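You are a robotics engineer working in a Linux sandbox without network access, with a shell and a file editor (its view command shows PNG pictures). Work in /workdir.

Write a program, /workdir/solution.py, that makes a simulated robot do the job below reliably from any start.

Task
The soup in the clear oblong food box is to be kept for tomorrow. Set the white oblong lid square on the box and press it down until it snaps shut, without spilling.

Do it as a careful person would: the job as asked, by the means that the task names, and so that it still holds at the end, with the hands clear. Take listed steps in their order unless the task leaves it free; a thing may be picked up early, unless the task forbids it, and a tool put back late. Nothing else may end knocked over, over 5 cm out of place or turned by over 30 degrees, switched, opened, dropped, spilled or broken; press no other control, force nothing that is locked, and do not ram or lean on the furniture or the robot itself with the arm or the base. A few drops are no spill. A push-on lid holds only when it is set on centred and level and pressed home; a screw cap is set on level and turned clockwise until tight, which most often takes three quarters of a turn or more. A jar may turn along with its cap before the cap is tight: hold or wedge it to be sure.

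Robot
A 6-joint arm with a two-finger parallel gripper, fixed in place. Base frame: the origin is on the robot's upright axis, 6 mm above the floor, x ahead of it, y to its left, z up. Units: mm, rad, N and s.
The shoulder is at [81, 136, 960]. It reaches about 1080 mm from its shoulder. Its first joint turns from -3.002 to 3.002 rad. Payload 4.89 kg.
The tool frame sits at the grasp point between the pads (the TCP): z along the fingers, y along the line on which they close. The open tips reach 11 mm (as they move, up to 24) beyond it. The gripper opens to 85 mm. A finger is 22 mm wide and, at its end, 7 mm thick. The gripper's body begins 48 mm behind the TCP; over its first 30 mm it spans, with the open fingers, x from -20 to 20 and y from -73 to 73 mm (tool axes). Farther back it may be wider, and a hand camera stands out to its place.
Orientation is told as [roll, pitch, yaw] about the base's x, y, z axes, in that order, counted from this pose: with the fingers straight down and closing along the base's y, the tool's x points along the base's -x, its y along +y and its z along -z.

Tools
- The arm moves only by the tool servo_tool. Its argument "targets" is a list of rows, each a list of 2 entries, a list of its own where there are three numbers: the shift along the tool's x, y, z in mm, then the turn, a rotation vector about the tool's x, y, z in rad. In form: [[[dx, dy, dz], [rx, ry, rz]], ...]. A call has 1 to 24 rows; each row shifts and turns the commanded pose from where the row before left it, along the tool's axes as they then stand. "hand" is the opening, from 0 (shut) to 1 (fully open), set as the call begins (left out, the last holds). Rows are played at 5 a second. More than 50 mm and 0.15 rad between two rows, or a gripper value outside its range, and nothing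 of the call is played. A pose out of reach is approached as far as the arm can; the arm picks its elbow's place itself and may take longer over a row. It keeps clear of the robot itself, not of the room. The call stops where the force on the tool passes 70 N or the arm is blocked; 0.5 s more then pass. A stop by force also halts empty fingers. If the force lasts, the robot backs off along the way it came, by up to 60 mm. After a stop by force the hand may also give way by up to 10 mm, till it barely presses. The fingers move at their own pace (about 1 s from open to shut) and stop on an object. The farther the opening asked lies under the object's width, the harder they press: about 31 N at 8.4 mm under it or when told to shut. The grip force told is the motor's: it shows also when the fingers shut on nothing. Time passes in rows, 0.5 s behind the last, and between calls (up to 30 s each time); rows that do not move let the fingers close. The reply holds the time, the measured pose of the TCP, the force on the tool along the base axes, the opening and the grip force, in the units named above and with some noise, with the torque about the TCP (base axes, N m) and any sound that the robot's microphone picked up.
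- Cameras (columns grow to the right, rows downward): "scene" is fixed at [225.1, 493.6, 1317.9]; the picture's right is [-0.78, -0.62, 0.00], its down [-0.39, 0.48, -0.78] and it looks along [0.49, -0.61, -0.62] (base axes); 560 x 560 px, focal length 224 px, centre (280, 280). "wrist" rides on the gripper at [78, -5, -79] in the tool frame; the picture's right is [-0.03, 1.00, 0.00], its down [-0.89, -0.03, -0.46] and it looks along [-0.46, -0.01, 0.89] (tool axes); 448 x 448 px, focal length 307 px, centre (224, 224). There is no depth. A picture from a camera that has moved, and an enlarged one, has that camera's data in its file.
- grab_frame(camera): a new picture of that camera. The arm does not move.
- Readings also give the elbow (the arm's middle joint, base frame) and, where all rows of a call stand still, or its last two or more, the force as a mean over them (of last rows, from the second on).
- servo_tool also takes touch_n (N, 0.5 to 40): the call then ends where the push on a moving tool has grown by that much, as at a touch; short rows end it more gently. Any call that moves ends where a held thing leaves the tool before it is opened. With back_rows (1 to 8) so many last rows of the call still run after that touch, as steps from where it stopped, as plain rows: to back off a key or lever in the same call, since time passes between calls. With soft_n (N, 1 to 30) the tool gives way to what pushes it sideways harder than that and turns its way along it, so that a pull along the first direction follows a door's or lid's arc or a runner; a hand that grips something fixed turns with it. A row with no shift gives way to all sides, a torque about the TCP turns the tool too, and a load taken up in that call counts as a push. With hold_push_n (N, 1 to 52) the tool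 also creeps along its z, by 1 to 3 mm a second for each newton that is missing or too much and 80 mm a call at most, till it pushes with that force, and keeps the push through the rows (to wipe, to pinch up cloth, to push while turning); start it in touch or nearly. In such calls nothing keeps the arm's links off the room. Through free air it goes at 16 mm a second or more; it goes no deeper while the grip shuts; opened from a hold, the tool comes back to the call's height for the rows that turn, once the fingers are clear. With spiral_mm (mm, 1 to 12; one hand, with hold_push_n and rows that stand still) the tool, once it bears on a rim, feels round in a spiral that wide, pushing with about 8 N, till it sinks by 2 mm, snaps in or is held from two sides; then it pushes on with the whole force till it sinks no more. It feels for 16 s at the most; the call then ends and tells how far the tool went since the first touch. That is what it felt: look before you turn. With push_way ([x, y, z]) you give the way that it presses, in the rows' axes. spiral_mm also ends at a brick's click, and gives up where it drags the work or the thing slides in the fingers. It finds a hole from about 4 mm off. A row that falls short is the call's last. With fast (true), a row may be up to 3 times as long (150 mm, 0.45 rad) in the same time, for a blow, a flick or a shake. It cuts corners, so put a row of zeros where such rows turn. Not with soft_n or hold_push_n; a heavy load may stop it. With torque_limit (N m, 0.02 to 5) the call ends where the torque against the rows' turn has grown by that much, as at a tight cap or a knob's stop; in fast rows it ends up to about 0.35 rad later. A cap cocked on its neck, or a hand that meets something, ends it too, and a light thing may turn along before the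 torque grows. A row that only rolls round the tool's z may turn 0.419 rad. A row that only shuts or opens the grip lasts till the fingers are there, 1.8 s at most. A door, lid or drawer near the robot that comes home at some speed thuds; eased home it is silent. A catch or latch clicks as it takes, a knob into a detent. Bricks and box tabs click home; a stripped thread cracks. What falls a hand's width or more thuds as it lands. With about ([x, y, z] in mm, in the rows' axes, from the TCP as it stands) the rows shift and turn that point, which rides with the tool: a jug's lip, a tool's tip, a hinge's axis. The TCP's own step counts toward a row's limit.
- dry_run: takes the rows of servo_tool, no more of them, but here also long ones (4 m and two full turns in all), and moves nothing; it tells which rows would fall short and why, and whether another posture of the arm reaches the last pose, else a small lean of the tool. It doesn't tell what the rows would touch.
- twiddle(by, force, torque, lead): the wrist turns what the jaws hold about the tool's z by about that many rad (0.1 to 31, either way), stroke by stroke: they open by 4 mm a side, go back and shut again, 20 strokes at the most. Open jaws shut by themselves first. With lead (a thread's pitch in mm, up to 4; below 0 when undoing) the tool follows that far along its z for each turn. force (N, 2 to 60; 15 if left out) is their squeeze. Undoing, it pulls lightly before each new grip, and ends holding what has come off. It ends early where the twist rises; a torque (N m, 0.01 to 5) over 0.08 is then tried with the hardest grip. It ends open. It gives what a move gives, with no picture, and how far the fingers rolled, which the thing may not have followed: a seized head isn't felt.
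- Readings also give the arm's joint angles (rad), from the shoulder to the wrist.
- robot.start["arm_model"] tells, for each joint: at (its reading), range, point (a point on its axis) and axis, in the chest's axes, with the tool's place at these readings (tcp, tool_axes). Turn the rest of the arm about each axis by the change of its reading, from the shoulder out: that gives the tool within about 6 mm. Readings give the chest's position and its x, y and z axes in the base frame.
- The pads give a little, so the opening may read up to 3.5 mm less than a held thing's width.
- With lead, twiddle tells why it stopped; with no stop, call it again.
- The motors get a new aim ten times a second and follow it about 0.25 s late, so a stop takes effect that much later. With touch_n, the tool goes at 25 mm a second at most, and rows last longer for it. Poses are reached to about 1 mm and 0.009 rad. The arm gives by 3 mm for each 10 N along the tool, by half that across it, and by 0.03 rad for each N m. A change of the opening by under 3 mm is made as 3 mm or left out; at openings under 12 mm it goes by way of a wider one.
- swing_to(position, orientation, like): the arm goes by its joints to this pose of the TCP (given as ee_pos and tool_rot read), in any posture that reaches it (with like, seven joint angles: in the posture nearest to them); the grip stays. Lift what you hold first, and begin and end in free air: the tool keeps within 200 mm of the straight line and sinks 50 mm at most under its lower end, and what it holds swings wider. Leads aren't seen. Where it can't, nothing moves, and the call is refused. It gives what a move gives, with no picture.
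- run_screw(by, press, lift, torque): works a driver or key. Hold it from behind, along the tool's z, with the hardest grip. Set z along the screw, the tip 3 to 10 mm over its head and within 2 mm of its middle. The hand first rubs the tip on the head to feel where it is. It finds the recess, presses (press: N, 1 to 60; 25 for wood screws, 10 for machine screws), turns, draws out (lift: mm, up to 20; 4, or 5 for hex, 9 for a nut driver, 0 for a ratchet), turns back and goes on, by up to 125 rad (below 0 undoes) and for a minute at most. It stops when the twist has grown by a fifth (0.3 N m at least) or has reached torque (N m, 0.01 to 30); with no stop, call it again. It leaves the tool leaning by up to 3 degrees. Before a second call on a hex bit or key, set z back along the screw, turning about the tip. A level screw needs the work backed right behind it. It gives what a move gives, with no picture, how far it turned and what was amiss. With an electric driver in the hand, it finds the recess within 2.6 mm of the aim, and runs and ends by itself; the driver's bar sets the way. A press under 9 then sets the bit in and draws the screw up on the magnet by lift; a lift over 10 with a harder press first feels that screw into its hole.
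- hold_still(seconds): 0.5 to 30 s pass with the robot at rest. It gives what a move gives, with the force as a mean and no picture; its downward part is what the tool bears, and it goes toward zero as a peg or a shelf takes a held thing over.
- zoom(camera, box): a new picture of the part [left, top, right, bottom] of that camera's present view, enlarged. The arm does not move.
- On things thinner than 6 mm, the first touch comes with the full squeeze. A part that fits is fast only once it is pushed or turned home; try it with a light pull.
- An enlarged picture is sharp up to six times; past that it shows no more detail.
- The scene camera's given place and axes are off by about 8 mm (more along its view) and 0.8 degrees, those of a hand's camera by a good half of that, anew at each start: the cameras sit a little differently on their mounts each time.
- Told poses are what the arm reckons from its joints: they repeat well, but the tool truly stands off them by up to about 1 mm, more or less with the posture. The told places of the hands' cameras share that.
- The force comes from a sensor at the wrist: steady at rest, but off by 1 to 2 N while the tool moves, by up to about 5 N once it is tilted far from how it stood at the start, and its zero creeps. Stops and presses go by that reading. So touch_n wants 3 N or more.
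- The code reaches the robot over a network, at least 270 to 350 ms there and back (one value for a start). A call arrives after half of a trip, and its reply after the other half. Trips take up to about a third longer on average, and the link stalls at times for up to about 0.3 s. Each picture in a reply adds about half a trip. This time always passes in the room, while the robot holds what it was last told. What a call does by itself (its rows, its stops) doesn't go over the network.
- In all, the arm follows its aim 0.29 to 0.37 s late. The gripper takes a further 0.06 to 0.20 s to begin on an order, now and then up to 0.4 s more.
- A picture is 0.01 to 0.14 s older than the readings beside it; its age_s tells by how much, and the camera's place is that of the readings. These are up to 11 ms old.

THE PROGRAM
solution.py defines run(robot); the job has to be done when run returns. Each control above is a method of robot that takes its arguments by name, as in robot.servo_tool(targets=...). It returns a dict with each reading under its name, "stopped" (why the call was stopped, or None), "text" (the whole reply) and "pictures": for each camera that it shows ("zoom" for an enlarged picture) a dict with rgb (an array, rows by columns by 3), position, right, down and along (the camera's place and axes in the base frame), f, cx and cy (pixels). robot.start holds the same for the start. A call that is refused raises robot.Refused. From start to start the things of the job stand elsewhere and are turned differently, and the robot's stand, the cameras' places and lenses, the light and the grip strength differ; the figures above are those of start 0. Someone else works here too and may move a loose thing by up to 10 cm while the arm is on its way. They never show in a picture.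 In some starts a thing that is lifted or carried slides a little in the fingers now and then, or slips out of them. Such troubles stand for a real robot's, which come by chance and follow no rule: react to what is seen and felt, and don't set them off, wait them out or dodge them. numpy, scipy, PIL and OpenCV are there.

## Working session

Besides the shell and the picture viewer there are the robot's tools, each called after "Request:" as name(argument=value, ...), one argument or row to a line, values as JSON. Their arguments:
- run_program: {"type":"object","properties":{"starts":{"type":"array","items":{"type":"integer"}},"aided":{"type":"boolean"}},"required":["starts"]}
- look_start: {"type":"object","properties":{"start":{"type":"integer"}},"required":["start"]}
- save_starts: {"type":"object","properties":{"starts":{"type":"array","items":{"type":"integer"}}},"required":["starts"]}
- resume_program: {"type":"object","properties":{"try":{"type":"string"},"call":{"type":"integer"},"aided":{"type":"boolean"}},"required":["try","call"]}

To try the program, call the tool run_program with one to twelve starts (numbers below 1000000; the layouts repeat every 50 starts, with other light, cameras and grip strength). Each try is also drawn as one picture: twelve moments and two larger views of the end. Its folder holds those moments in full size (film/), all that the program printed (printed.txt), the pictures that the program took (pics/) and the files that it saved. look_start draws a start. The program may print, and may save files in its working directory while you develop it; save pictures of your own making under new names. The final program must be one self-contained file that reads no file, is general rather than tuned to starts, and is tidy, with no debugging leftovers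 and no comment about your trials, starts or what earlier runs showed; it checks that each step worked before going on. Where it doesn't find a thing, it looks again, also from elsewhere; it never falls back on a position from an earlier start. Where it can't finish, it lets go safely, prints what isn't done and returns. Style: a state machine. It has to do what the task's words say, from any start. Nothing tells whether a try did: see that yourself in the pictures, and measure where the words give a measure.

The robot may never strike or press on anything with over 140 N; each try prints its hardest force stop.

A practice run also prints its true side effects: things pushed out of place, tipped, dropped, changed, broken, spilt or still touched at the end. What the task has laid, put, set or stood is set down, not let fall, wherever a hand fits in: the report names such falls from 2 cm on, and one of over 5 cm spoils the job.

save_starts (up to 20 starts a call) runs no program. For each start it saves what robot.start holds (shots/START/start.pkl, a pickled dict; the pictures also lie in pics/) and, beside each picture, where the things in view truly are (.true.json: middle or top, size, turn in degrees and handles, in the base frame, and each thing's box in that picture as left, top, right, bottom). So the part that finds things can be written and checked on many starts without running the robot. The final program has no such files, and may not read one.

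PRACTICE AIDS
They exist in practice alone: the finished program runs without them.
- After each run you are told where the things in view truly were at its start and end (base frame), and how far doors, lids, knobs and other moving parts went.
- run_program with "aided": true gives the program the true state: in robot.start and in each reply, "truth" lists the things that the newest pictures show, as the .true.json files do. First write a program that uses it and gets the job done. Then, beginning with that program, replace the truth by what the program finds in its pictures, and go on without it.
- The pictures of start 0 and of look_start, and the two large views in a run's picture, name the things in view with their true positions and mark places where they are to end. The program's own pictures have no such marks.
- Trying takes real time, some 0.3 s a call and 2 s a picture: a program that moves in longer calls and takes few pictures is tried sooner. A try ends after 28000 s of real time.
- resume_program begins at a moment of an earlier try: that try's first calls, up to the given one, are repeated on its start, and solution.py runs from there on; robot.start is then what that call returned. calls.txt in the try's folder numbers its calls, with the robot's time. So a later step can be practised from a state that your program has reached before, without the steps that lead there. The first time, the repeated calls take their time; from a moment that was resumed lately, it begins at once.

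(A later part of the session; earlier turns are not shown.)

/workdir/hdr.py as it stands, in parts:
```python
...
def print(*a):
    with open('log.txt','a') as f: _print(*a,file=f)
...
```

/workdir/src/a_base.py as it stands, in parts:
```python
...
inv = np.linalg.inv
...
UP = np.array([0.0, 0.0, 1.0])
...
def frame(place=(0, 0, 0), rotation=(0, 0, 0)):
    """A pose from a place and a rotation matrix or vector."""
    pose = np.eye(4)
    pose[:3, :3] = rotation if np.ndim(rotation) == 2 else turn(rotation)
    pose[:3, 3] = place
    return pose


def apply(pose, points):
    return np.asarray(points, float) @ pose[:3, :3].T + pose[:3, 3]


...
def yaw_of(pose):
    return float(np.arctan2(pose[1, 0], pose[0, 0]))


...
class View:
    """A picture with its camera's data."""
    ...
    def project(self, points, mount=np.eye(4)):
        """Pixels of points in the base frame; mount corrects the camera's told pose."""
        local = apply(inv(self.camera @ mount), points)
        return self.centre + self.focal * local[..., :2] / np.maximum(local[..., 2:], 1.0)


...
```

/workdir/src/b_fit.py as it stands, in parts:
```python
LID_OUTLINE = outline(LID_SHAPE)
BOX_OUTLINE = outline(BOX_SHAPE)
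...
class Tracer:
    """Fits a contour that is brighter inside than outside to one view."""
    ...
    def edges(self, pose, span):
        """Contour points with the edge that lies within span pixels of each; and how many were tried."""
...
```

```bash
cd /workdir && cat src/b_fit.py && cat t3.py && ls src && cat solution.py | tail -90
```

```text
LID_OUTLINE = outline(LID_SHAPE)
BOX_OUTLINE = outline(BOX_SHAPE)


def lid_contour(eye):
    """Points and normals of the lid's silhouette from an eye in its frame, without the tabs."""
    points, normals = LID_OUTLINE
    keep = np.abs(points[:, 1]) > TAB_HALF + 3
    points, normals = points[keep], normals[keep]
    wall_seen = np.sum((eye - points) * normals, axis=1) > 0
    return points + np.outer(wall_seen != (eye[2] > 0), UP * LID_EDGE), normals


def box_contour(eye):
    """Points and normals of the outer edge of the box's rim."""
    points, normals = BOX_OUTLINE
    wall_seen = np.sum((eye - points) * normals, axis=1) > 0
    return points - np.outer(wall_seen, UP * BOX_FLANGE), normals


def clear_pixels(view):
    """Mask of the pixels that the gripper does not cover."""
    mask = np.zeros(view.rgb.shape[:2], np.uint8)
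    mask[4:-4, 4:-4] = 1
    if view.tool is not None:
        half = view.gap / 2
        tip = TIP - 13 * (view.gap / JAW_SPAN) ** 2
        for side in (-1, 1):
            for sections in ([(tip + 4, 14, half - 5, half + 12), (-15, 16, half - 5, half + 22)],
                             [(-8, 19, half - 4, half + 24), (-45, 21, -2, 75)]):
                corners = [(sx * x, side * y, z) for z, x, *ys in sections for sx in (-1, 1) for y in ys]
                pixels = view.project(apply(view.tool, corners)).astype(np.int32)
                cv2.fillConvexPoly(mask, cv2.convexHull(pixels), 0)
    return mask


def sample(image, pixels, order=1):
    return map_coordinates(image, [pixels[..., 1], pixels[..., 0]], order=order, mode="nearest")


class Tracer:
    """Fits a contour that is brighter inside than outside to one view."""

    def __init__(self, view, contour, least_step):
        self.view, self.contour, self.least_step = view, contour, least_step
        self.clear = clear_pixels(view)
        grey = whiteness(cv2.GaussianBlur(view.rgb, (0, 0), 0.8))
        sharp = cv2.GaussianBlur(grey, (0, 0), 0.7) - cv2.GaussianBlur(grey, (0, 0), 4.0)
        self.slope = np.gradient(sharp)[::-1]

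    def trace(self, pose):
        """The contour's points, their pixels and outward directions in the picture."""
        points, normals = self.contour(apply(inv(pose), self.view.camera[:3, 3]))
        pixels = self.view.project(apply(pose, points))
        along = self.view.project(apply(pose, points + np.cross(UP, normals))) - pixels
        outward = along[:, ::-1] * [1, -1] / np.maximum(norm(along, axis=1, keepdims=True), 1e-9)
        beyond = self.view.project(apply(pose, points + normals)) - pixels
        outward *= np.sign(np.sum(outward * beyond, axis=1, keepdims=True))
        seen = sample(self.clear, pixels, 0) > 0
        return points[seen], pixels[seen], outward[seen]

    def fall(self, pixels, outward):
        """How sharply the brightness falls outward at these pixels."""
        return -sum(sample(self.slope[k], pixels) * outward[..., k] for k in (0, 1))

    def edges(self, pose, span):
        """Contour points with the edge that lies within span pixels of each; and how many were tried."""
        points, pixels, outward = self.trace(pose)
        steps = np.arange(-span, span + 0.1, 0.5)
        line = pixels[:, None] + steps[:, None] * outward[:, None]
        along = outward[:, None, ::-1] * [1, -1]
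        fall = np.mean([self.fall(line + k * along, outward[:, None]) for k in (-1.5, 0, 1.5)], axis=0)
        fall = gaussian_filter1d(fall, 1.0, axis=1, mode="nearest")
        rows, best = np.arange(len(fall)), fall[:, 1:-1].argmax(axis=1) + 1
        before, peak, after = (fall[rows, best + k] for k in (-1, 0, 1))
        found = (peak > self.least_step) & (peak > before) & (peak > after)
        offset = steps[best] + 0.25 * (after - before) / np.maximum(2 * peak - before - after, 1e-6)
        return points[found], (pixels + offset[:, None] * outward)[found], outward[found], len(points)

    def fit(self, guess, spread, spans):
        """The best pose within about spread of a guess, and the share of the contour that bears it out."""
        x = np.zeros(6)

        def pose_of(x):
            return guess @ frame(*np.split(x * spread, 2))

        def misses(x):
            return np.sum((self.view.project(apply(pose_of(x), points)) - pixels) * outward, axis=1)

        for span in spans:
            points, pixels, outward, tried = self.edges(pose_of(x), span)
            if len(points) < 12:
                return guess, 0.0
            for scale in (span / 2, span / 5):
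                weight = 2 / np.sqrt(1 + (misses(x) / scale) ** 2)
                x = least_squares(lambda x: np.r_[misses(x) * weight, x], x, method="lm").x
        return pose_of(x), np.sum(np.abs(misses(x)) < 1.2) / max(tried, 40)


def fit_box(view, guess):
    """The box's pose in a view, from a guess that lies over the soup's middle."""
    tracer = Tracer(view, box_contour, 0.8)
    eye = view.camera[:3, 3]
    soup = guess[:3, 3] - UP * (BOX_HEIGHT - 30)
    shifts = np.stack(np.meshgrid(*[np.arange(-6, 6.1, 1.5)] * 2), axis=-1).reshape(-1, 1, 2)
    trials = []
    for far, high, yaw in itertools.product(np.arange(0.88, 1.13, 0.02), (16, 24, 32, 40), (-0.03, 0, 0.03)):
        pose = frame(eye + far * (soup - eye) + UP * high, UP * (yaw_of(guess) + yaw))
        _, pixels, outward = tracer.trace(pose)
        scores = np.clip(tracer.fall(pixels + shifts, outward), -1, 3).sum(axis=1)
        shift = shifts[scores.argmax(), 0] * apply(inv(view.camera), pose[:3, 3])[2] / view.focal
        trials.append((scores.max(), frame(view.camera[:3, :2] @ shift) @ pose))
    trials.sort(key=lambda trial: -trial[0])
    fits = [tracer.fit(pose, [10, 10, 10, 0.01, 0.01, 0.1], (4, 3, 2.5)) for _, pose in trials[:5]]
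    return max(fits, key=lambda fit: fit[1])


def fit_lid(view, guess):
    """The lid's pose in a view, from a guess of it that may lack the tilt."""
    tracer = Tracer(view, lid_contour, 2.0)
    best = guess, 0.0
    for lean in [(0, 0), (0.5, 0), (-0.5, 0), (0, 0.4), (0, -0.4), (0.4, 0.3), (-0.4, 0.3), (0.4, -0.3), (-0.4, -0.3)]:
        fit = tracer.fit(guess @ frame(rotation=[*lean, 0]), [20, 20, 20, 0.1, 0.1, 0.3], (24, 16, 8, 4, 3))
        best = max(best, fit, key=lambda fit: fit[1])
        if best[1] > 0.92:
            break
    return best


"""Set the white lid on the soup box and press it until it snaps shut.

The lid is wider than the jaws, so it is pinched by its raised rim, one finger in
the recess of its top. It fits the box with about half a millimetre of play, so it is
led on as by hand: the end tab is laid against the box, then one long side is hooked
over the box's rim, and then the lid is levelled, lowered, let go and pressed.

Poses are 4x4 matrices in mm. The lid's frame lies in the middle of its skirt's lower
edge, x toward the tab on which it stands, z out of its top. The box's frame lies in
the middle of its rim, x along its length, z up.
"""
import itertools

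import cv2
import numpy as np
from scipy.ndimage import gaussian_filter1d, map_coordinates
from scipy.optimize import least_squares
from scipy.spatial.transform import Rotation

inv = np.linalg.inv
norm = np.linalg.norm

UP = np.array([0.0, 0.0, 1.0])
FINGERS_DOWN = np.diag([-1.0, 1.0, -1.0])
JAW_SPAN = 85.0
TIP = 24.0                  # fingertips beyond the TCP, jaws nearly shut
FINGER_HALF = 11.0
USUAL_TABLE = 760.0         # only to aim the first look; heights are then measured

LID_SHAPE = (85.0, 49.0, 27.0)      # half length, half width, corner radius
LID_HEIGHT = 16.7
LID_EDGE = 15.5             # height at which its top edge is rounded off
LID_FLOOR = 12.7            # floor of the recess above the skirt's lower edge
LID_RIM = 12.0              # width of the raised rim
TAB_HALF = 24.0
TAB_DROP = 9.3
BOX_SHAPE = (81.0, 45.0, 23.0)
BOX_HEIGHT = 60.5
BOX_FLANGE = 3.0            # height of the outer face of its rim


# ---------------------------------------------------------------- geometry

def turn(vector):
    return Rotation.from_rotvec(vector).as_matrix()


def frame(place=(0, 0, 0), rotation=(0, 0, 0)):
    """A pose from a place and a rotation matrix or vector."""
    pose = np.eye(4)
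    pose[:3, :3] = rotation if np.ndim(rotation) == 2 else turn(rotation)
    pose[:3, 3] = place
    return pose


def apply(pose, points):
    return np.asarray(points, float) @ pose[:3, :3].T + pose[:3, 3]


def raised(pose, height):
    return frame(UP * height) @ pose


def about(point, vector):
    """The motion that turns by a rotation vector about a point."""
    return frame(point, vector) @ frame(-np.asarray(point, float))


def difference(a, b):
    """Shift and rotation vector from pose a to pose b, in a's axes."""
    step = inv(a) @ b
    return np.r_[step[:3, 3], Rotation.from_matrix(step[:3, :3]).as_rotvec()]


def tilt_of(pose):
    return float(np.arccos(np.clip(pose[2, 2], -1, 1)))


def yaw_of(pose):
    return float(np.arctan2(pose[1, 0], pose[0, 0]))


def wrap(angle):
    return (angle + np.pi) % (2 * np.pi) - np.pi


def outline(shape, spacing=3.0):
    """Points round a rounded rectangle and their outward normals."""
    a, b, r = shape
    points, normals = [], []
    for k, (sx, sy) in enumerate([(1, 1), (-1, 1), (-1, -1), (1, -1)]):
        corner = np.array([sx * (a - r), sy * (b - r), 0.0])
        for angle in (k + (np.arange(14) + 0.5) / 14) * np.pi / 2:
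            normals.append([np.cos(angle), np.sin(angle), 0.0])
            points.append(corner + r * np.array(normals[-1]))
        normal = turn(UP * (k + 1) * np.pi / 2)[:, 0]
        length = 2 * ((b if k % 2 else a) - r)
        count = int(length / spacing)
        for along in (np.arange(count) + 0.5) / count * length:
            normals.append(normal)
            points.append(corner + r * normal + along * np.cross(UP, normal))
    return np.array(points), np.array(normals)


# ---------------------------------------------------------------- the arm

class Arm:
    """Absolute moves on top of servo_tool, and a model of what the arm reaches."""

    STILL = [[0.0, 0.0, 0.0], [0.0, 0.0, 0.0]]

    def __init__(self, robot):
        self.robot = robot
        self.reply = robot.start
        self.aim = self.pose
        model = robot.start["arm_model"]
        point, axis = np.array(model["point"]), np.array(model["axis"])
        self.shoulder = point[0] + robot.start["chest position"]
        self.offset = (point[5] - point[0]) @ axis[1]
        self.length = sum(norm(np.cross(point[b] - point[a], axis[1])) for a, b in ((1, 3), (3, 4)))
        self.wrist = abs((point[6] - point[5]) @ axis[5])
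        self.hand = abs((model["tcp"] - point[5]) @ axis[6])
        self.roll_limit = model["range"][6][1]

    @property
    def pose(self):
        rotation = Rotation.from_euler("xyz", self.reply["tool_rot"]).as_matrix()
        return frame(self.reply["ee_pos"], rotation @ FINGERS_DOWN)

    @property
    def gap(self):
        return self.reply["finger_gap"]

    def heard(self, sound):
        return any(line.startswith("heard") and sound in line for line in self.reply["text"].splitlines())

    def heading(self, pose):
        """The first joint's angle at a pose, and the wrist's place from the shoulder."""
        wrist = pose[:3, 3] - self.hand * pose[:3, 2] - self.shoulder
        aside = np.arcsin(min(1.0, self.offset / norm(wrist[:2])))
        return np.arctan2(wrist[1], wrist[0]) - aside, wrist

    def slack(self, pose):
        """How many mm the arm has left at a pose; below zero it is out of reach."""
        heading, wrist = self.heading(pose)
        across = np.array([-np.sin(heading), np.cos(heading), 0.0])
        inward = np.cross(across, pose[:3, 2])
        inward /= norm(inward)
        if np.arccos(np.clip(inward @ pose[:3, 0], -1, 1)) > self.roll_limit - 0.15:
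            return -1000.0
        return self.length - norm(wrist + self.wrist * inward - self.offset * across)

    def bearing(self, point):
        return np.arctan2(point[1] - self.shoulder[1], point[0] - self.shoulder[0])

    def pointing_at(self, point, distance, yaw, lean=0.0):
        """The tool aimed down at a point, leaning back no more than reach requires."""
        axis = turn(UP * self.bearing(point))[:, 1]
        for angle in np.arange(lean, 1.0, 0.02):
            pose = frame(point, turn(-angle * axis) @ turn(UP * yaw) @ FINGERS_DOWN) @ frame([0, 0, -distance])
            if self.slack(pose) > 15:
                break
        return pose

    def _attitude(self, pose):
        """Lean (x, y) and yaw of a pose; between two such yaws the wrist meets no stop."""
        axis = np.cross(UP, -pose[:3, 2])
        lean = axis / max(norm(axis), 1e-9) * np.arctan2(norm(axis), -pose[2, 2])
        heading = self.heading(pose)[0]
        yaw = yaw_of(turn(-lean) @ pose[:3, :3] @ FINGERS_DOWN)
        return np.array([lean[0], lean[1], heading + wrap(yaw - heading)])

    def _path(self, goals, step, swing):
        path = [self.aim]
        for goal in goals:
            first = np.r_[path[-1][:3, 3], self._attitude(path[-1])]
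            change = np.r_[goal[:3, 3], self._attitude(goal)] - first
            rows = int(np.ceil(max(norm(change[:3]) / step, (norm(change[3:5]) + abs(change[5])) / swing, 0.5)))
            for k in range(1, rows + 1):
                x = first + change * k / rows
                path.append(frame(x[:3], turn([x[3], x[4], 0]) @ turn(UP * x[5]) @ FINGERS_DOWN))
        return path

    def move(self, *goals, step=45.0, swing=0.14, settle=1, **options):
        """Go through the poses; False if the robot stopped on the way."""
        path = self._path(goals, step, swing)
        path += [path[-1]] * settle
        for first in range(0, len(path) - 1, 24):
            part = path[first:first + 25]
            rows = [difference(a, b).round(5).reshape(2, 3).tolist() for a, b in zip(part, part[1:])]
            self.reply = self.robot.servo_tool(targets=rows, **options)
            error = difference(part[-1], self.pose)
            if self.reply["stopped"] or norm(error[:3]) > 3 or norm(error[3:]) > 0.03:
                self.aim = self.pose
                if self.reply["stopped"]:
                    return False
            else:
                self.aim = part[-1] @ frame(0.2 * error[:3], 0.2 * error[3:])
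        return True

    def feel(self, goal, step=1.5, force=3.0):
        """Creep toward a pose; True if something was touched before it."""
        return not self.move(goal, step=step, touch_n=force)

    def set_gap(self, gap):
        self.reply = self.robot.servo_tool(targets=[self.STILL] * 2, hand=gap / JAW_SPAN)

    def push_down(self, force):
        way = -self.aim[2, :3]
        self.reply = self.robot.servo_tool(targets=[self.STILL] * 8, hold_push_n=force, push_way=way.tolist())


# ---------------------------------------------------------------- finding things

class View:
    """A picture with its camera's data."""

    def __init__(self, picture, tool=None, gap=None):
        self.rgb = np.asarray(picture["rgb"], np.float32)
        axes = np.column_stack([picture["right"], picture["down"], picture["along"]])
        self.camera = frame(picture["position"], Rotation.from_matrix(axes).as_matrix())
        self.focal = picture["f"]
        self.centre = np.array([picture["cx"], picture["cy"]]) - 0.5
        self.tool, self.gap = tool, gap

    def project(self, points, mount=np.eye(4)):
        """Pixels of points in the base frame; mount corrects the camera's told pose."""
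        local = apply(inv(self.camera @ mount), points)
        return self.centre + self.focal * local[..., :2] / np.maximum(local[..., 2:], 1.0)


def whiteness(rgb):
    return rgb.min(axis=-1)


def redness(rgb):
    return (rgb[..., 0] - rgb[..., 1:].max(axis=-1)) * 255 / (rgb[..., 0] + 60)


def find_patches(view, measure, levels, size, height, mount=np.eye(4)):
    """Evenly coloured oblongs of about a size on a level plane, as (misfit, pose), best first."""
    cell = 2.5
    xs, ys = np.arange(450, 1300, cell), np.arange(-800, 900, cell)
    grid = np.stack([*np.meshgrid(xs, ys), np.full((len(ys), len(xs)), height)], axis=-1)
    pixels = view.project(grid, mount).astype(np.float32)
    plan = cv2.remap(measure(cv2.GaussianBlur(view.rgb, (0, 0), 0.7)), pixels, None, cv2.INTER_LINEAR)
    disc = cv2.getStructuringElement(cv2.MORPH_ELLIPSE, (11, 11))
    found = []
    for level in levels:
        mask = cv2.morphologyEx((plan > level).astype(np.uint8), cv2.MORPH_CLOSE, np.ones((3, 3)))
        mask = cv2.morphologyEx(mask, cv2.MORPH_OPEN, disc)
        for contour in cv2.findContours(mask, cv2.RETR_EXTERNAL, cv2.CHAIN_APPROX_SIMPLE)[0]:
            (x, y), sides, angle = cv2.minAreaRect(contour)
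            ratio = np.log(np.maximum(np.sort(sides)[::-1], 1) * cell / size)
            if np.abs(ratio).max() > 0.6:
                continue
            inside = cv2.drawContours(np.zeros_like(mask), [contour], 0, 1, -1)
            ring = cv2.dilate(inside, disc, iterations=2) - cv2.dilate(inside, disc)
            core = plan[cv2.erode(inside, np.ones((5, 5))) > 0]
            contrast = max(np.median(core) - np.median(plan[ring > 0]), 1.0)
            fill = cv2.contourArea(contour) / np.prod(sides)
            misfit = norm(ratio) + 2 * max(0.0, 0.88 - fill) + (core.std() + 10) / contrast
            yaw = np.radians(angle + (90 if sides[0] < sides[1] else 0))
            found.append((misfit, frame([xs[0] + x * cell, ys[0] + y * cell, height], UP * yaw)))
    best = []
    for misfit, pose in sorted(found, key=lambda entry: entry[0]):
        if norm(pose[:2, 3]) < 1200 and all(norm(pose[:2, 3] - other[:2, 3]) > 50 for _, other in best):
            best.append((misfit, pose))
    return best


def spot_lid(view, table, mount=np.eye(4), limit=0.75):
    patches = find_patches(view, whiteness, range(90, 250, 15), (175, 105), table + 15, mount)
    return [raised(pose, -10) for misfit, pose in patches if misfit < limit]


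def spot_box(view, table, mount=np.eye(4), limit=0.9):
    patches = find_patches(view, redness, range(45, 180, 15), (140, 75), table + 30, mount)
    return [raised(pose, BOX_HEIGHT - 30) for misfit, pose in patches if misfit < limit]


LID_OUTLINE = outline(LID_SHAPE)
BOX_OUTLINE = outline(BOX_SHAPE)


def lid_contour(eye):
    """Points and normals of the lid's silhouette from an eye in its frame, without the tabs."""
    points, normals = LID_OUTLINE
    keep = np.abs(points[:, 1]) > TAB_HALF + 3
    points, normals = points[keep], normals[keep]
    wall_seen = np.sum((eye - points) * normals, axis=1) > 0
    return points + np.outer(wall_seen != (eye[2] > 0), UP * LID_EDGE), normals


def box_contour(eye):
    """Points and normals of the outer edge of the box's rim."""
    points, normals = BOX_OUTLINE
    wall_seen = np.sum((eye - points) * normals, axis=1) > 0
    return points - np.outer(wall_seen, UP * BOX_FLANGE), normals


def clear_pixels(view):
    """Mask of the pixels that the gripper does not cover."""
    mask = np.zeros(view.rgb.shape[:2], np.uint8)
    mask[4:-4, 4:-4] = 1
    if view.tool is not None:
        half = view.gap / 2
        tip = TIP - 13 * (view.gap / JAW_SPAN) ** 2
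        for side in (-1, 1):
            for sections in ([(tip + 4, 14, half - 5, half + 12), (-15, 16, half - 5, half + 22)],
                             [(-8, 19, half - 4, half + 24), (-45, 21, -2, 75)]):
                corners = [(sx * x, side * y, z) for z, x, *ys in sections for sx in (-1, 1) for y in ys]
                pixels = view.project(apply(view.tool, corners)).astype(np.int32)
                cv2.fillConvexPoly(mask, cv2.convexHull(pixels), 0)
    return mask


def sample(image, pixels, order=1):
    return map_coordinates(image, [pixels[..., 1], pixels[..., 0]], order=order, mode="nearest")


class Tracer:
    """Fits a contour that is brighter inside than outside to one view."""

    def __init__(self, view, contour, least_step):
        self.view, self.contour, self.least_step = view, contour, least_step
        self.clear = clear_pixels(view)
        grey = whiteness(cv2.GaussianBlur(view.rgb, (0, 0), 0.8))
        sharp = cv2.GaussianBlur(grey, (0, 0), 0.7) - cv2.GaussianBlur(grey, (0, 0), 4.0)
        self.slope = np.gradient(sharp)[::-1]

    def trace(self, pose):
        """The contour's points, their pixels and outward directions in the picture."""
        points, normals = self.contour(apply(inv(pose), self.view.camera[:3, 3]))
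        pixels = self.view.project(apply(pose, points))
        along = self.view.project(apply(pose, points + np.cross(UP, normals))) - pixels
        outward = along[:, ::-1] * [1, -1] / np.maximum(norm(along, axis=1, keepdims=True), 1e-9)
        beyond = self.view.project(apply(pose, points + normals)) - pixels
        outward *= np.sign(np.sum(outward * beyond, axis=1, keepdims=True))
        seen = sample(self.clear, pixels, 0) > 0
        return points[seen], pixels[seen], outward[seen]

    def fall(self, pixels, outward):
        """How sharply the brightness falls outward at these pixels."""
        return -sum(sample(self.slope[k], pixels) * outward[..., k] for k in (0, 1))

    def edges(self, pose, span):
        """Contour points with the edge that lies within span pixels of each; and how many were tried."""
        points, pixels, outward = self.trace(pose)
        steps = np.arange(-span, span + 0.1, 0.5)
        line = pixels[:, None] + steps[:, None] * outward[:, None]
        along = outward[:, None, ::-1] * [1, -1]
        fall = np.mean([self.fall(line + k * along, outward[:, None]) for k in (-1.5, 0, 1.5)], axis=0)
        fall = gaussian_filter1d(fall, 1.0, axis=1, mode="nearest")
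        rows, best = np.arange(len(fall)), fall[:, 1:-1].argmax(axis=1) + 1
        before, peak, after = (fall[rows, best + k] for k in (-1, 0, 1))
        found = (peak > self.least_step) & (peak > before) & (peak > after)
        offset = steps[best] + 0.25 * (after - before) / np.maximum(2 * peak - before - after, 1e-6)
        return points[found], (pixels + offset[:, None] * outward)[found], outward[found], len(points)

    def fit(self, guess, spread, spans):
        """The best pose within about spread of a guess, and the share of the contour that bears it out."""
        x = np.zeros(6)

        def pose_of(x):
            return guess @ frame(*np.split(x * spread, 2))

        def misses(x):
            return np.sum((self.view.project(apply(pose_of(x), points)) - pixels) * outward, axis=1)

        for span in spans:
            points, pixels, outward, tried = self.edges(pose_of(x), span)
            if len(points) < 12:
                return guess, 0.0
            for scale in (span / 2, span / 5):
                weight = 2 / np.sqrt(1 + (misses(x) / scale) ** 2)
                x = least_squares(lambda x: np.r_[misses(x) * weight, x], x, method="lm").x
        return pose_of(x), np.sum(np.abs(misses(x)) < 1.2) / max(tried, 40)


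def fit_box(view, guess):
    """The box's pose in a view, from a guess that lies over the soup's middle."""
    tracer = Tracer(view, box_contour, 0.8)
    eye = view.camera[:3, 3]
    soup = guess[:3, 3] - UP * (BOX_HEIGHT - 30)
    shifts = np.stack(np.meshgrid(*[np.arange(-6, 6.1, 1.5)] * 2), axis=-1).reshape(-1, 1, 2)
    trials = []
    for far, high, yaw in itertools.product(np.arange(0.88, 1.13, 0.02), (16, 24, 32, 40), (-0.03, 0, 0.03)):
        pose = frame(eye + far * (soup - eye) + UP * high, UP * (yaw_of(guess) + yaw))
        _, pixels, outward = tracer.trace(pose)
        scores = np.clip(tracer.fall(pixels + shifts, outward), -1, 3).sum(axis=1)
        shift = shifts[scores.argmax(), 0] * apply(inv(view.camera), pose[:3, 3])[2] / view.focal
        trials.append((scores.max(), frame(view.camera[:3, :2] @ shift) @ pose))
    trials.sort(key=lambda trial: -trial[0])
    fits = [tracer.fit(pose, [10, 10, 10, 0.01, 0.01, 0.1], (4, 3, 2.5)) for _, pose in trials[:5]]
    return max(fits, key=lambda fit: fit[1])


def fit_lid(view, guess):
    """The lid's pose in a view, from a guess of it that may lack the tilt."""
    tracer = Tracer(view, lid_contour, 2.0)
    best = guess, 0.0
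    for lean in [(0, 0), (0.5, 0), (-0.5, 0), (0, 0.4), (0, -0.4), (0.4, 0.3), (-0.4, 0.3), (0.4, -0.3), (-0.4, -0.3)]:
        fit = tracer.fit(guess @ frame(rotation=[*lean, 0]), [20, 20, 20, 0.1, 0.1, 0.3], (24, 16, 8, 4, 3))
        best = max(best, fit, key=lambda fit: fit[1])
        if best[1] > 0.92:
            break
    return best


import pickle,glob,time
R={'box':[],'lid':[]}
for f in sorted(glob.glob('runs/014*/views.pkl')):
    o=pickle.load(open(f,'rb')); print(f[9:-10],end=' ')
    for v in o[2:]:
        view=View(v['pic'],v['tool'],v['gap']); t0=time.time()
        g=(spot_box if v['tag']=='box' else spot_lid)(view,760)
        if not g: print('none',end=' '); continue
        pose,q=(fit_box if v['tag']=='box' else fit_lid)(view,g[0])
        t=v['truth'].get('food box' if v['tag']=='box' else 'lid')
        c=apply(pose,[0,0,-30.2 if v['tag']=='box' else 8.3])
        print(f"{q:.2f}",t and np.round(c-t['centre']).astype(int),f"{np.degrees(tilt_of(pose)):.1f}",end='|')
        R[v['tag']].append((f,v,pose,q))
    print()
pickle.dump(R,open('fits.pkl','wb'))
a_base.py
b_fit.py


# ---------------------------------------------------------------- finding things

class View:
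    """A picture with its camera's data."""

    def __init__(self, picture, tool=None, gap=None):
        self.rgb = np.asarray(picture["rgb"], np.float32)
        axes = np.column_stack([picture["right"], picture["down"], picture["along"]])
        self.camera = frame(picture["position"], Rotation.from_matrix(axes).as_matrix())
        self.focal = picture["f"]
        self.centre = np.array([picture["cx"], picture["cy"]]) - 0.5
        self.tool, self.gap = tool, gap

    def project(self, points, mount=np.eye(4)):
        """Pixels of points in the base frame; mount corrects the camera's told pose."""
        local = apply(inv(self.camera @ mount), points)
        return self.centre + self.focal * local[..., :2] / np.maximum(local[..., 2:], 1.0)


def whiteness(rgb):
    return rgb.min(axis=-1)


def redness(rgb):
    return (rgb[..., 0] - rgb[..., 1:].max(axis=-1)) * 255 / (rgb[..., 0] + 60)


def find_patches(view, measure, levels, size, height, mount=np.eye(4)):
    """Evenly coloured oblongs of about a size on a level plane, as (misfit, pose), best first."""
    cell = 2.5
    xs, ys = np.arange(450, 1300, cell), np.arange(-800, 900, cell)
    grid = np.stack([*np.meshgrid(xs, ys), np.full((len(ys), len(xs)), height)], axis=-1)
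    pixels = view.project(grid, mount).astype(np.float32)
    plan = cv2.remap(measure(cv2.GaussianBlur(view.rgb, (0, 0), 0.7)), pixels, None, cv2.INTER_LINEAR)
    disc = cv2.getStructuringElement(cv2.MORPH_ELLIPSE, (11, 11))
    found = []
    for level in levels:
        mask = cv2.morphologyEx((plan > level).astype(np.uint8), cv2.MORPH_CLOSE, np.ones((3, 3)))
        mask = cv2.morphologyEx(mask, cv2.MORPH_OPEN, disc)
        for contour in cv2.findContours(mask, cv2.RETR_EXTERNAL, cv2.CHAIN_APPROX_SIMPLE)[0]:
            (x, y), sides, angle = cv2.minAreaRect(contour)
            ratio = np.log(np.maximum(np.sort(sides)[::-1], 1) * cell / size)
            if np.abs(ratio).max() > 0.6:
                continue
            inside = cv2.drawContours(np.zeros_like(mask), [contour], 0, 1, -1)
            ring = cv2.dilate(inside, disc, iterations=2) - cv2.dilate(inside, disc)
            core = plan[cv2.erode(inside, np.ones((5, 5))) > 0]
            contrast = max(np.median(core) - np.median(plan[ring > 0]), 1.0)
            fill = cv2.contourArea(contour) / np.prod(sides)
            misfit = norm(ratio) + 2 * max(0.0, 0.88 - fill) + (core.std() + 10) / contrast
            yaw = np.radians(angle + (90 if sides[0] < sides[1] else 0))
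            found.append((misfit, frame([xs[0] + x * cell, ys[0] + y * cell, height], UP * yaw)))
    best = []
    for misfit, pose in sorted(found, key=lambda entry: entry[0]):
        if norm(pose[:2, 3]) < 1200 and all(norm(pose[:2, 3] - other[:2, 3]) > 50 for _, other in best):
            best.append((misfit, pose))
    return best


def spot_lid(view, table, mount=np.eye(4), limit=0.75):
    patches = find_patches(view, whiteness, range(90, 250, 15), (175, 105), table + 15, mount)
    return [raised(pose, -10) for misfit, pose in patches if misfit < limit]


def spot_box(view, table, mount=np.eye(4), limit=0.9):
    patches = find_patches(view, redness, range(45, 180, 15), (140, 75), table + 30, mount)
    return [raised(pose, BOX_HEIGHT - 30) for misfit, pose in patches if misfit < limit]


import pickle
def run(robot):
    arm=Arm(robot); out=[]
    def tr(r): return {t['name']:t for t in r.get('truth',[]) if t['name'] in('lid','food box')}
    def look(tag):
        r=robot.grab_frame(camera='wrist'); out.append(dict(tag=tag,pic=r['pictures']['wrist'],tool=arm.pose,gap=arm.gap,truth=tr(r),t=arm.reply['t'],keys=list(r),text=arm.reply['text']))
    sc=View(robot.start['pictures']['scene'])
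    b=tr(robot.start)['food box']; bp=np.array([*b['centre'][:2],b['foot_top_z'][1]])
    out.append(dict(tag='start',truth=tr(robot.start),pic=robot.start['pictures']['scene'],t=0))
    x,y=sc.project(bp-[0,0,30]); r=robot.zoom(camera='scene',box=[int(x-45),int(y-45),int(x+45),int(y+45)]); out.append(dict(tag='zoom',truth=tr(r),pic=r['pictures']['zoom'],t=0))
    for d,dy in ((190,0),(135,-1.2),(135,1.2)):
        arm.move(arm.pointing_at(bp,d,arm.bearing(bp)+dy),settle=2); look('box')
    l=spot_lid(sc,760,limit=1)[0][:3,3]
    arm.move(arm.pointing_at(l,220,arm.bearing(l)),settle=2); look('lid')
    l=spot_lid(View(out[-1]['pic']),760,limit=1)[0][:3,3]
    for d,dy in ((150,-1.2),(150,1.2),(90,0)):
        arm.move(arm.pointing_at(l,d,arm.bearing(l)+dy),settle=2); look('lid')
    arm.set_gap(22); look('lid')
    pickle.dump(out,open('views.pkl','wb'))
```

```bash
cd /workdir && ls runs/014_start50 runs/014_start50/pics && cat mont.py && cat lg.sh && python3 -c "
import pickle
o=pickle.load(open('runs/014_start50/views.pkl','rb'))
for v in o: print(v['tag'],v['truth'])
print(o[3]['text'])
print(o[3]['pic'].keys())
" | cut -c1-900; nproc
```

```text
runs/014_start50:
calls.txt
film
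film.png
pics
printed.txt
solution.py
views.pkl

runs/014_start50/pics:
000_scene.json
000_scene.png
000_wrist.json
000_wrist.png
001_zoom.json
001_zoom.png
003_wrist.json
003_wrist.png
006_wrist.json
006_wrist.png
009_wrist.json
009_wrist.png
011_wrist.json
011_wrist.png
014_wrist.json
014_wrist.png
017_wrist.json
017_wrist.png
019_wrist.json
019_wrist.png
022_wrist.json
022_wrist.png
import sys,numpy as np
from PIL import Image,ImageDraw
out=sys.argv[1]; n=int(sys.argv[2]); sz=int(sys.argv[3]); fs=sys.argv[4:]
W=Image.new('RGB',(n*sz,((len(fs)+n-1)//n)*sz))
for i,f in enumerate(fs):
    im=Image.open(f).convert('RGB').resize((sz,sz),Image.LANCZOS); ImageDraw.Draw(im).text((3,3),f[-40:],fill=(0,255,0)); W.paste(im,((i%n)*sz,(i//n)*sz))
W.save(out)
grep -v '^ [0-9]' $1/log.txt | sed -E 's/: the force on the tool.*//; s/ T \[[^]]*\]//; s/\.0([],])/\1/g' | tr '\n' '~' | sed 's/~   */ /g' | tr '~' '\n' | cut -c1-330
start {'food box': {'name': 'food box', 'centre': [908.0, 376.0, 784.0], 'size': [162.0, 90.0, 61.0], 'yaw': -163.0, 'tilt': 0, 'foot_top_z': [754.0, 814.0]}, 'lid': {'name': 'lid', 'centre': [906.0, -103.0, 767.0], 'size': [170.0, 98.0, 17.0], 'yaw': -87.0, 'tilt': 3, 'foot_top_z': [754.0, 780.0]}}
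zoom {'food box': {'name': 'food box', 'centre': [908.0, 376.0, 784.0], 'size': [162.0, 90.0, 61.0], 'yaw': -163.0, 'tilt': 0, 'foot_top_z': [754.0, 814.0]}, 'lid': {'name': 'lid', 'centre': [906.0, -103.0, 767.0], 'size': [170.0, 98.0, 17.0], 'yaw': -87.0, 'tilt': 3, 'foot_top_z': [754.0, 780.0]}}
box {'food box': {'name': 'food box', 'centre': [908.0, 376.0, 784.0], 'size': [162.0, 90.0, 61.0], 'yaw': -163.0, 'tilt': 0, 'foot_top_z': [754.0, 814.0]}}
box {'food box': {'name': 'food box', 'centre': [908.0, 376.0, 784.0], 'size': [162.0, 90.0, 61.0], 'yaw': -163.0, 'tilt': 0, 'foot_top_z': [754.0, 814.0]}}
box {'food box': {'name': 'food box', 'centre': [908.0, 376.0, 784.0], 'size': [162.0, 90.0, 61.0], 'yaw': -163.0, 'tilt': 0, 'foot_top_z': [754.0, 814.0]}}
lid {'food box': {'name': 'food box', 'centre': [908.0, 376.0, 784.0], 'size': [162.0, 90.0, 61.0], 'yaw': -163.0, 'tilt': 0, 'foot_top_z': [754.0, 814.0]}, 'lid': {'name': 'lid', 'centre': [906.0, -103.0, 767.0], 'size': [170.0, 98.0, 17.0], 'yaw': -87.0, 'tilt': 3, 'foot_top_z': [754.0, 780.0]}}
lid {'food box': {'name': 'food box', 'centre': [908.0, 376.0, 784.0], 'size': [162.0, 90.0, 61.0], 'yaw': -163.0, 'tilt': 0, 'foot_top_z': [754.0, 814.0]}, 'lid': {'name': 'lid', 'centre': [906.0, -103.0, 767.0], 'size': [170.0, 98.0, 17.0], 'yaw': -87.0, 'tilt': 3, 'foot_top_z': [754.0, 780.0]}}
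lid {'food box': {'name': 'food box', 'centre': [908.0, 376.0, 784.0], 'size': [162.0, 90.0, 61.0], 'yaw': -163.0, 'tilt': 0, 'foot_top_z': [754.0, 814.0]}, 'lid': {'name': 'lid', 'centre': [906.0, -103.0, 767.0], 'size': [170.0, 98.0, 17.0], 'yaw': -87.0, 'tilt': 3, 'foot_top_z': [754.0, 780.0]}}
lid {'food box': {'name': 'food box', 'centre': [908.0, 376.0, 784.0], 'size': [162.0, 90.0, 61.0], 'yaw': -163.0, 'tilt': 0, 'foot_top_z': [754.0, 814.0]}, 'lid': {'name': 'lid', 'centre': [906.0, -103.0, 767.0], 'size': [170.0, 98.0, 17.0], 'yaw': -87.0, 'tilt': 3, 'foot_top_z': [754.0, 780.0]}}
lid {'food box': {'name': 'food box', 'centre': [908.0, 376.0, 784.0], 'size': [162.0, 90.0, 61.0], 'yaw': -163.0, 'tilt': 0, 'foot_top_z': [754.0, 814.0]}, 'lid': {'name': 'lid', 'centre': [906.0, -103.0, 767.0], 'size': [170.0, 98.0, 17.0], 'yaw': -87.0, 'tilt': 3, 'foot_top_z': [754.0, 780.0]}}
t: 8.3
ee_pos: [891.2, 368.5, 947.4]
tool_rot: [0.133, -0.05, -0.789]
contact_force: [-0.3, 0.1, 0.1]
mean force: [-0.33, 0.06, 0.15]
torque: [0.01, -0.03, 0.03]
finger_gap: 85.2
gripper_force: 0.2
joint angles: [0.264, 1.075, 0.0, 0.468, 1.682, 1.548, 1.051]
elbow: [419.0, 104.1, 1161.9]
joints allow a turn about the tool's z of: [1.92, -4.014]
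chest position: [-0.1, 0.0, 959.9]
chest axes: [[1.0, 0.0, 0.0], [0.0, 1.0, 0.0], [0.0, 0.0, 1.0]]
dict_keys(['position', 'right', 'down', 'along', 'f', 'cx', 'cy', 'age_s', 'rgb'])
2
```

```bash
cd /workdir && python3 mont.py /tmp/m.png 4 448 $(ls runs/014_start50/pics/*wrist*.png | tail -8)
```

```text
(no output)
```

View /tmp/m.png

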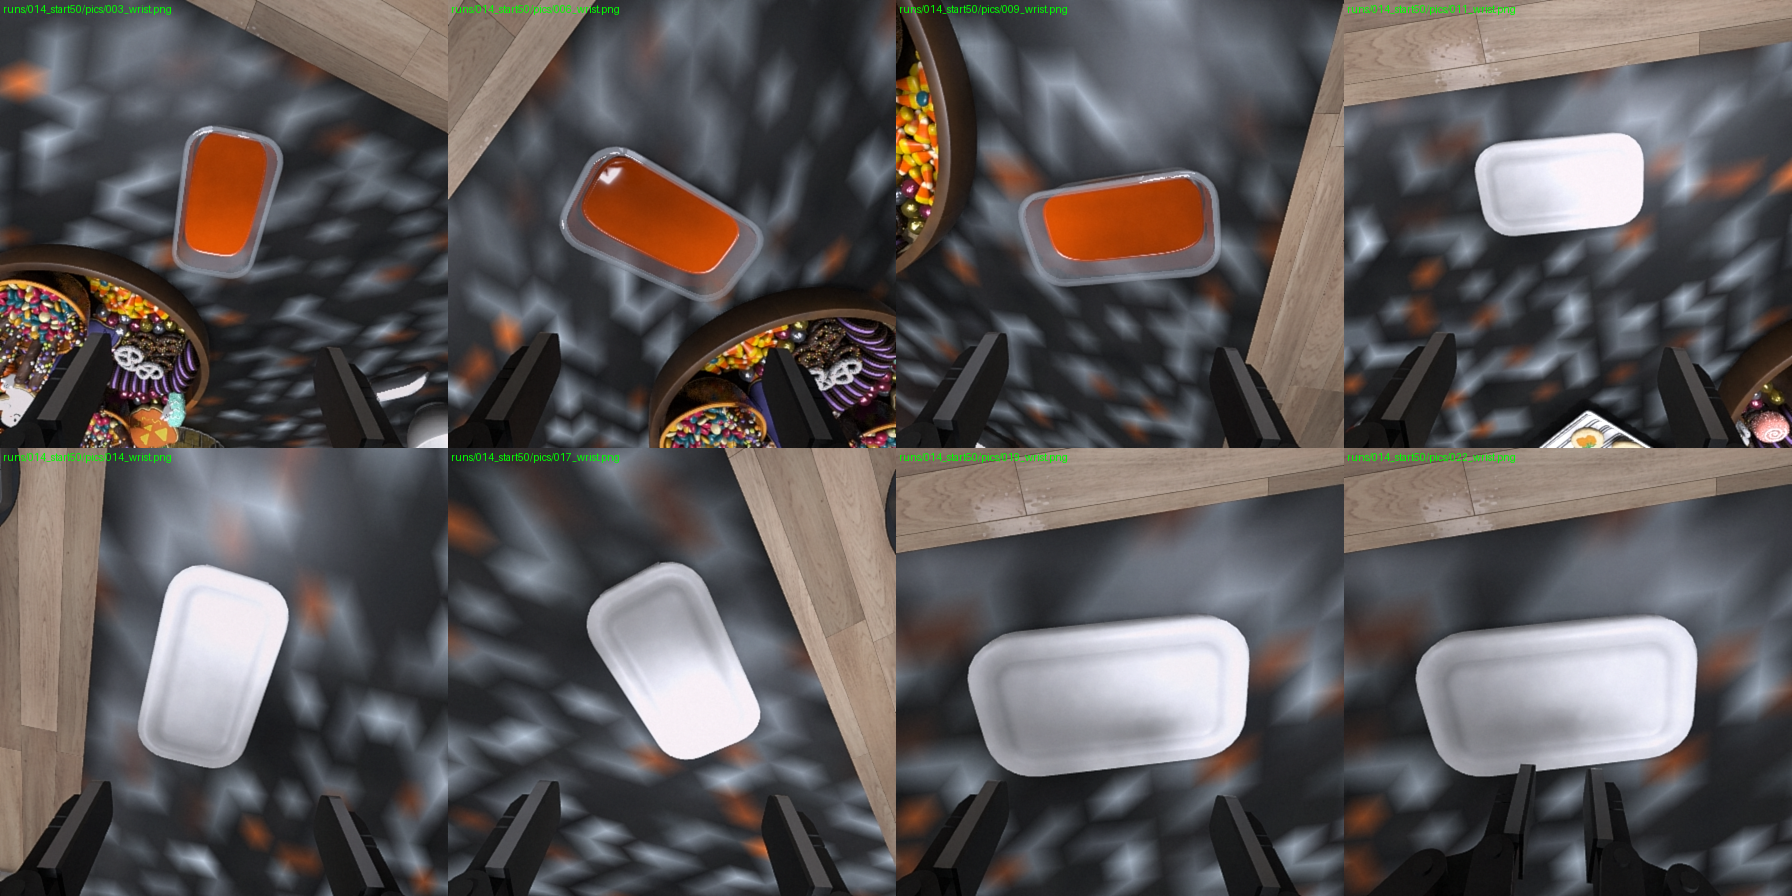

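```bash
cd /workdir && cat > t4.py <<'EOF'
exec(open('src/a_base.py').read()); exec(open('src/b_fit.py').read())
import pickle,collections
R=pickle.load(open('fits.pkl','rb'))
S=collections.defaultdict(list)
for tag in R:
    for f,v,pose,q in R[tag]: S[f].append((tag,v,pose))
allres={'box':[],'lid':[]}
for f,L in S.items():
    first={}; obs=[]; truth={}
    for tag,v,pose in L:
        truth.update(v['truth'])
        if tag in first and pose[:3,0]@first[tag][:3,0]<0: pose=pose@frame(rotation=UP*np.pi)
        first.setdefault(tag,pose)
        view=View(v['pic'],v['tool'],v['gap'])
        tr=Tracer(view,box_contour if tag=='box' else lid_contour,0.8 if tag=='box' else 2)
        obs.append((tag,view,*tr.edges(pose,2.5)[:3]))
    first['box']=frame(first['box'][:3,3],UP*yaw_of(first['box']))
    def unpack(x):
        return frame(x[:3],x[3:6]),{'box':first['box']@frame(x[6:9],UP*x[9]),'lid':first['lid']@frame(x[10:13],x[13:16])}
    def res(x,split=False):
        M,P=unpack(x); out=[]
        for tag,view,p,px,o in obs:
            q=view.project(apply(P[tag],p),M); q=view.centre+(q-view.centre)*(1+x[16]+x[17]*np.sum((q-view.centre)**2,axis=1,keepdims=True)/view.focal**2)
            out.append(np.sum((q-px)*o,axis=1))
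        return out if split else np.r_[np.concatenate(out)/0.5,x[:3]/6,x[3:6]/0.01,x[16]/1e-5,x[17]/1e-5]
    x=least_squares(res,np.zeros(18),loss='soft_l1',x_scale='jac').x
    M,P=unpack(x); r=res(x,True)
    print(f[9:-10],'M',x[:3].round(1),np.degrees(x[3:6]).round(2),'rms',[round(float(np.std(k)),2) for k in r])
    print('   box',(apply(P['box'],[0,0,-30.2])-truth['food box']['centre']).round(1),round((np.degrees(yaw_of(P['box']))-truth['food box']['yaw']+90)%180-90,2),'lid',(apply(P['lid'],[0,0,8.3])-truth['lid']['centre']).round(1),round((np.degrees(yaw_of(P['lid']))-truth['lid']['yaw']+90)%180-90,2),P['lid'][2,:2].round(4),x[16:].round(4))
    for (tag,view,p,px,o),k in zip(obs,r):
        d=apply(inv(view.camera@M),apply(P[tag],p))[:,2]
        eye=apply(inv(P[tag]),(view.camera@M)[:3,3])
        allres[tag].append(np.c_[p,-k*d/view.focal,np.tile(eye,(len(p),1))])
import matplotlib; matplotlib.use('Agg'); import matplotlib.pyplot as plt
fig,ax=plt.subplots(2,2,figsize=(16,10))
for i,tag in enumerate(allres):
    A=np.vstack(allres[tag]); pts,nrm=(BOX_OUTLINE if tag=='box' else LID_OUTLINE)
    n=nrm[np.argmin(((A[:,None,:2]-pts[None,:,:2])**2).sum(-1),axis=1)]
    ang=np.degrees(np.arctan2(abs(A[:,1]),abs(A[:,0])))
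    e=A[:,4:7]-A[:,:3]; va=np.degrees(np.arctan2((e*n).sum(1),e[:,2]))
    ax[i,0].scatter(ang,A[:,3],c=va,s=4); ax[i,0].set_title(tag); ax[i,1].scatter(va,A[:,3],c=ang,s=4)
    for a in ax[i]: a.set_ylim(-2,2); a.grid()
plt.tight_layout(); plt.savefig('/tmp/r.png',dpi=80)
EOF
python3 t4.py
```

```text
start13 M [ 4.7 -5.6  0.6] [-0.43 -0.52  0.12] rms [0.46, 0.56, 0.57, 0.38, 0.5, 0.46, 0.57, 0.58]
   box [ 0.2 -0.2 -5.3] -0.6 lid [ 0.1  0.3 -6.1] -0.12 [-0.0574 -0.0149] [-0. -0.]
start17 M [-1. -2. -5.] [ 0.65 -0.15  1.32] rms [0.52, 0.65, 0.64, 0.34, 0.42, 0.45, 0.39, 0.38]
   box [ 0.5 -0.4  0. ] -0.66 lid [ 0.2 -0.3  1.3] -0.36 [-0.0561 -0.0156] [-0. -0.]
start2 M [ 2.   5.5 -9.3] [ 0.15 -0.27  0.23] rms [0.55, 0.61, 0.83, 0.49, 0.51, 0.43, 0.87, 0.92]
   box [-0.7  0.8  1. ] -0.33 lid [0.2 0.6 1.9] -0.68 [-0.0607 -0.0089] [-0. -0.]
start20 M [ -2.8 -10.3   3.9] [-0.28  0.22 -0.52] rms [0.39, 0.56, 0.4, 0.29, 0.43, 0.41, 0.38, 0.37]
   box [  0.1   0.9 -11.7] 0.88 lid [ 0.5  0.8 -9.9] 0.27 [-0.0595  0.001 ] [-0. -0.]
start27 M [1.6 3.2 4.1] [ 0.06 -0.89  1.63] rms [0.43, 0.91, 0.53, 0.46, 0.51, 0.51, 0.54, 0.55]
   box [ 0.3 -0.5  9.2] -1.45 lid [ 0.  -0.  10.1] -0.95 [-0.0566 -0.0151] [-0. -0.]
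start50 M [ -3.   -5.8 -19.5] [ 0.    0.44 -0.36] rms [0.43, 0.65, 0.48, 0.27, 0.42, 0.43, 0.83, 0.84]
   box [-1.6 -0.2  9. ] 1.03 lid [ 0.1 -0.1  9.7] 0.41 [-0.0588 -0.0232] [-0. -0.]
start53 M [ 0.1 -0.2  1.9] [0.27 0.12 0.29] rms [0.53, 0.7, 0.63, 0.74, 0.41, 0.36, 0.51, 0.51]
   box [-1.7 -0.   7.5] -0.06 lid [-0.7 -0.   7. ] -0.16 [-0.067  -0.0249] [-0. -0.]
start6 M [ 1.7 -2.3  3. ] [-0.33 -0.63  0.43] rms [0.37, 0.53, 0.57, 0.22, 0.4, 0.33, 0.6, 0.65]
   box [-0.7  0.1 -9.7] -0.77 lid [-0.3  0.3 -8.1] -0.51 [-0.0629 -0.023 ] [-0. -0.]Traceback (most recent call last):
  File "/workdir/t4.py", line 34, in <module>
    import matplotlib; matplotlib.use('Agg'); import matplotlib.pyplot as plt
    ^^^^^^^^^^^^^^^^^
ModuleNotFoundError: No module named 'matplotlib'
```

```bash
cd /workdir && cat > plt.py <<'EOF'
import cv2,numpy as np
def scatter(x,y,c,xr,yr,title,w=760,h=420):
    im=np.full((h,w,3),255,np.uint8)
    X=lambda v:(40+(np.asarray(v)-xr[0])/(xr[1]-xr[0])*(w-50)).astype(int); Y=lambda v:(h-20-(np.asarray(v)-yr[0])/(yr[1]-yr[0])*(h-30)).astype(int)
    for v in np.linspace(*xr,10): cv2.line(im,(int(X(v)),0),(int(X(v)),h),(220,220,220)); cv2.putText(im,f'{v:.0f}',(int(X(v)),h-4),0,0.4,(0,0,0))
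    for v in np.linspace(*yr,9): cv2.line(im,(0,int(Y(v))),(w,int(Y(v))),(200,200,200)); cv2.putText(im,f'{v:.2f}',(0,int(Y(v))),0,0.4,(0,0,0))
    c=np.asarray(c,float); col=cv2.applyColorMap(((c-c.min())/(np.ptp(c)+1e-9)*255).astype(np.uint8)[:,None],cv2.COLORMAP_JET)[:,0]
    for a,b,k in zip(X(x),Y(y),col): cv2.circle(im,(int(a),int(b)),1,tuple(int(t) for t in k),-1)
    cv2.putText(im,f'{title} c:{c.min():.0f}(blue)..{c.max():.0f}',(50,20),0,0.5,(0,0,0)); return im
EOF
python3 - <<'EOF'
s=open('/workdir/t4.py').read()
s=s.replace("import matplotlib; matplotlib.use('Agg'); import matplotlib.pyplot as plt\nfig,ax=plt.subplots(2,2,figsize=(16,10))","from plt import scatter\nrows=[]")
s=s[:s.index("    ax[i,0]")]+"    rows.append(np.hstack([scatter(ang,A[:,3],va,(0,90),(-2,2),tag),scatter(va,A[:,3],ang,(-45,45),(-2,2),tag)]))\ncv2.imwrite('/tmp/r.png',np.vstack(rows))\n"
s=s.replace("x[16]/1e-5,x[17]/1e-5","x[16]/float(sys.argv[1]),x[17]/float(sys.argv[2])").replace("import pickle,collections","import pickle,collections,sys")
open('/workdir/t4.py','w').write(s)
EOF
python3 t4.py 1 1 | cut -c1-150; python3 t4.py 1e-5 1e-5 >/dev/null
```

```text
start13 M [ 5.6 -3.9 -1.3] [-0.69 -0.72  0.7 ] rms [0.41, 0.58, 0.59, 0.36, 0.46, 0.34, 0.38, 0.39]
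   box [ 0.3 -0.2  0.2] -1.25 lid [ 0.2  0.5 -0.5] -0.82 [-0.0618 -0.0064] [-0.0049 -0.0522]
start17 M [-1.2 -4.9  3.3] [ 0.42 -0.12  1.52] rms [0.5, 0.69, 0.61, 0.45, 0.33, 0.37, 0.34, 0.34]
   box [ 0.4 -0.4 -4.1] -0.83 lid [ 0.2 -0.3 -3. ] -0.5 [-0.053  -0.0062] [-0.0145 -0.0406]
start2 M [ 1.7  6.1 -8. ] [-0.05 -0.25  0.24] rms [0.54, 0.62, 0.86, 0.55, 0.47, 0.42, 0.87, 0.92]
   box [-1.4  0.6  4.1] -0.32 lid [0.3 0.5 4.7] -0.67 [-0.0599 -0.0024] [-0.0127 -0.0312]
start20 M [ -3.1 -11.9   7.6] [-0.65  0.27 -0.53] rms [0.37, 0.59, 0.4, 0.29, 0.4, 0.34, 0.32, 0.34]
   box [  0.1   0.9 -11.6] 0.89 lid [  0.3   0.4 -10.3] 0.29 [-0.054   0.0061] [-0.0094 -0.0402]
start27 M [ 1.5  0.1 13.8] [-0.28 -0.79  1.12] rms [0.42, 0.91, 0.55, 0.4, 0.42, 0.34, 0.39, 0.49]
   box [ 0.4 -0.5  4. ] -0.87 lid [-0.2  0.4  4.8] -0.46 [-0.0644 -0.0098] [-0.0132 -0.0621]
start50 M [-3.1 -9.7 -5.4] [-0.11  0.47 -0.44] rms [0.43, 0.65, 0.43, 0.28, 0.35, 0.44, 0.79, 0.83]
   box [-0.4  0.4  0. ] 1.13 lid [ 0.2 -0.2  0.9] 0.49 [-0.06   -0.0121] [-0.0167 -0.062 ]
start53 M [ 1.4 -2.  11.7] [ 0.21 -0.12  0.25] rms [0.51, 0.76, 0.61, 0.93, 0.34, 0.3, 0.4, 0.46]
   box [-0.8  0.3  3.4] -0.03 lid [-0.4  0.2  3. ] -0.09 [-0.0646 -0.0151] [-0.0199 -0.0525]
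start6 M [ 2.8 -0.9  2.6] [-0.63 -0.89  0.91] rms [0.4, 0.53, 0.56, 0.26, 0.35, 0.3, 0.57, 0.61]
   box [-0.7  0.1 -4.5] -1.35 lid [-0.2  0.2 -3.1] -1.12 [-0.0633 -0.0144] [-0.0117 -0.0277]
```

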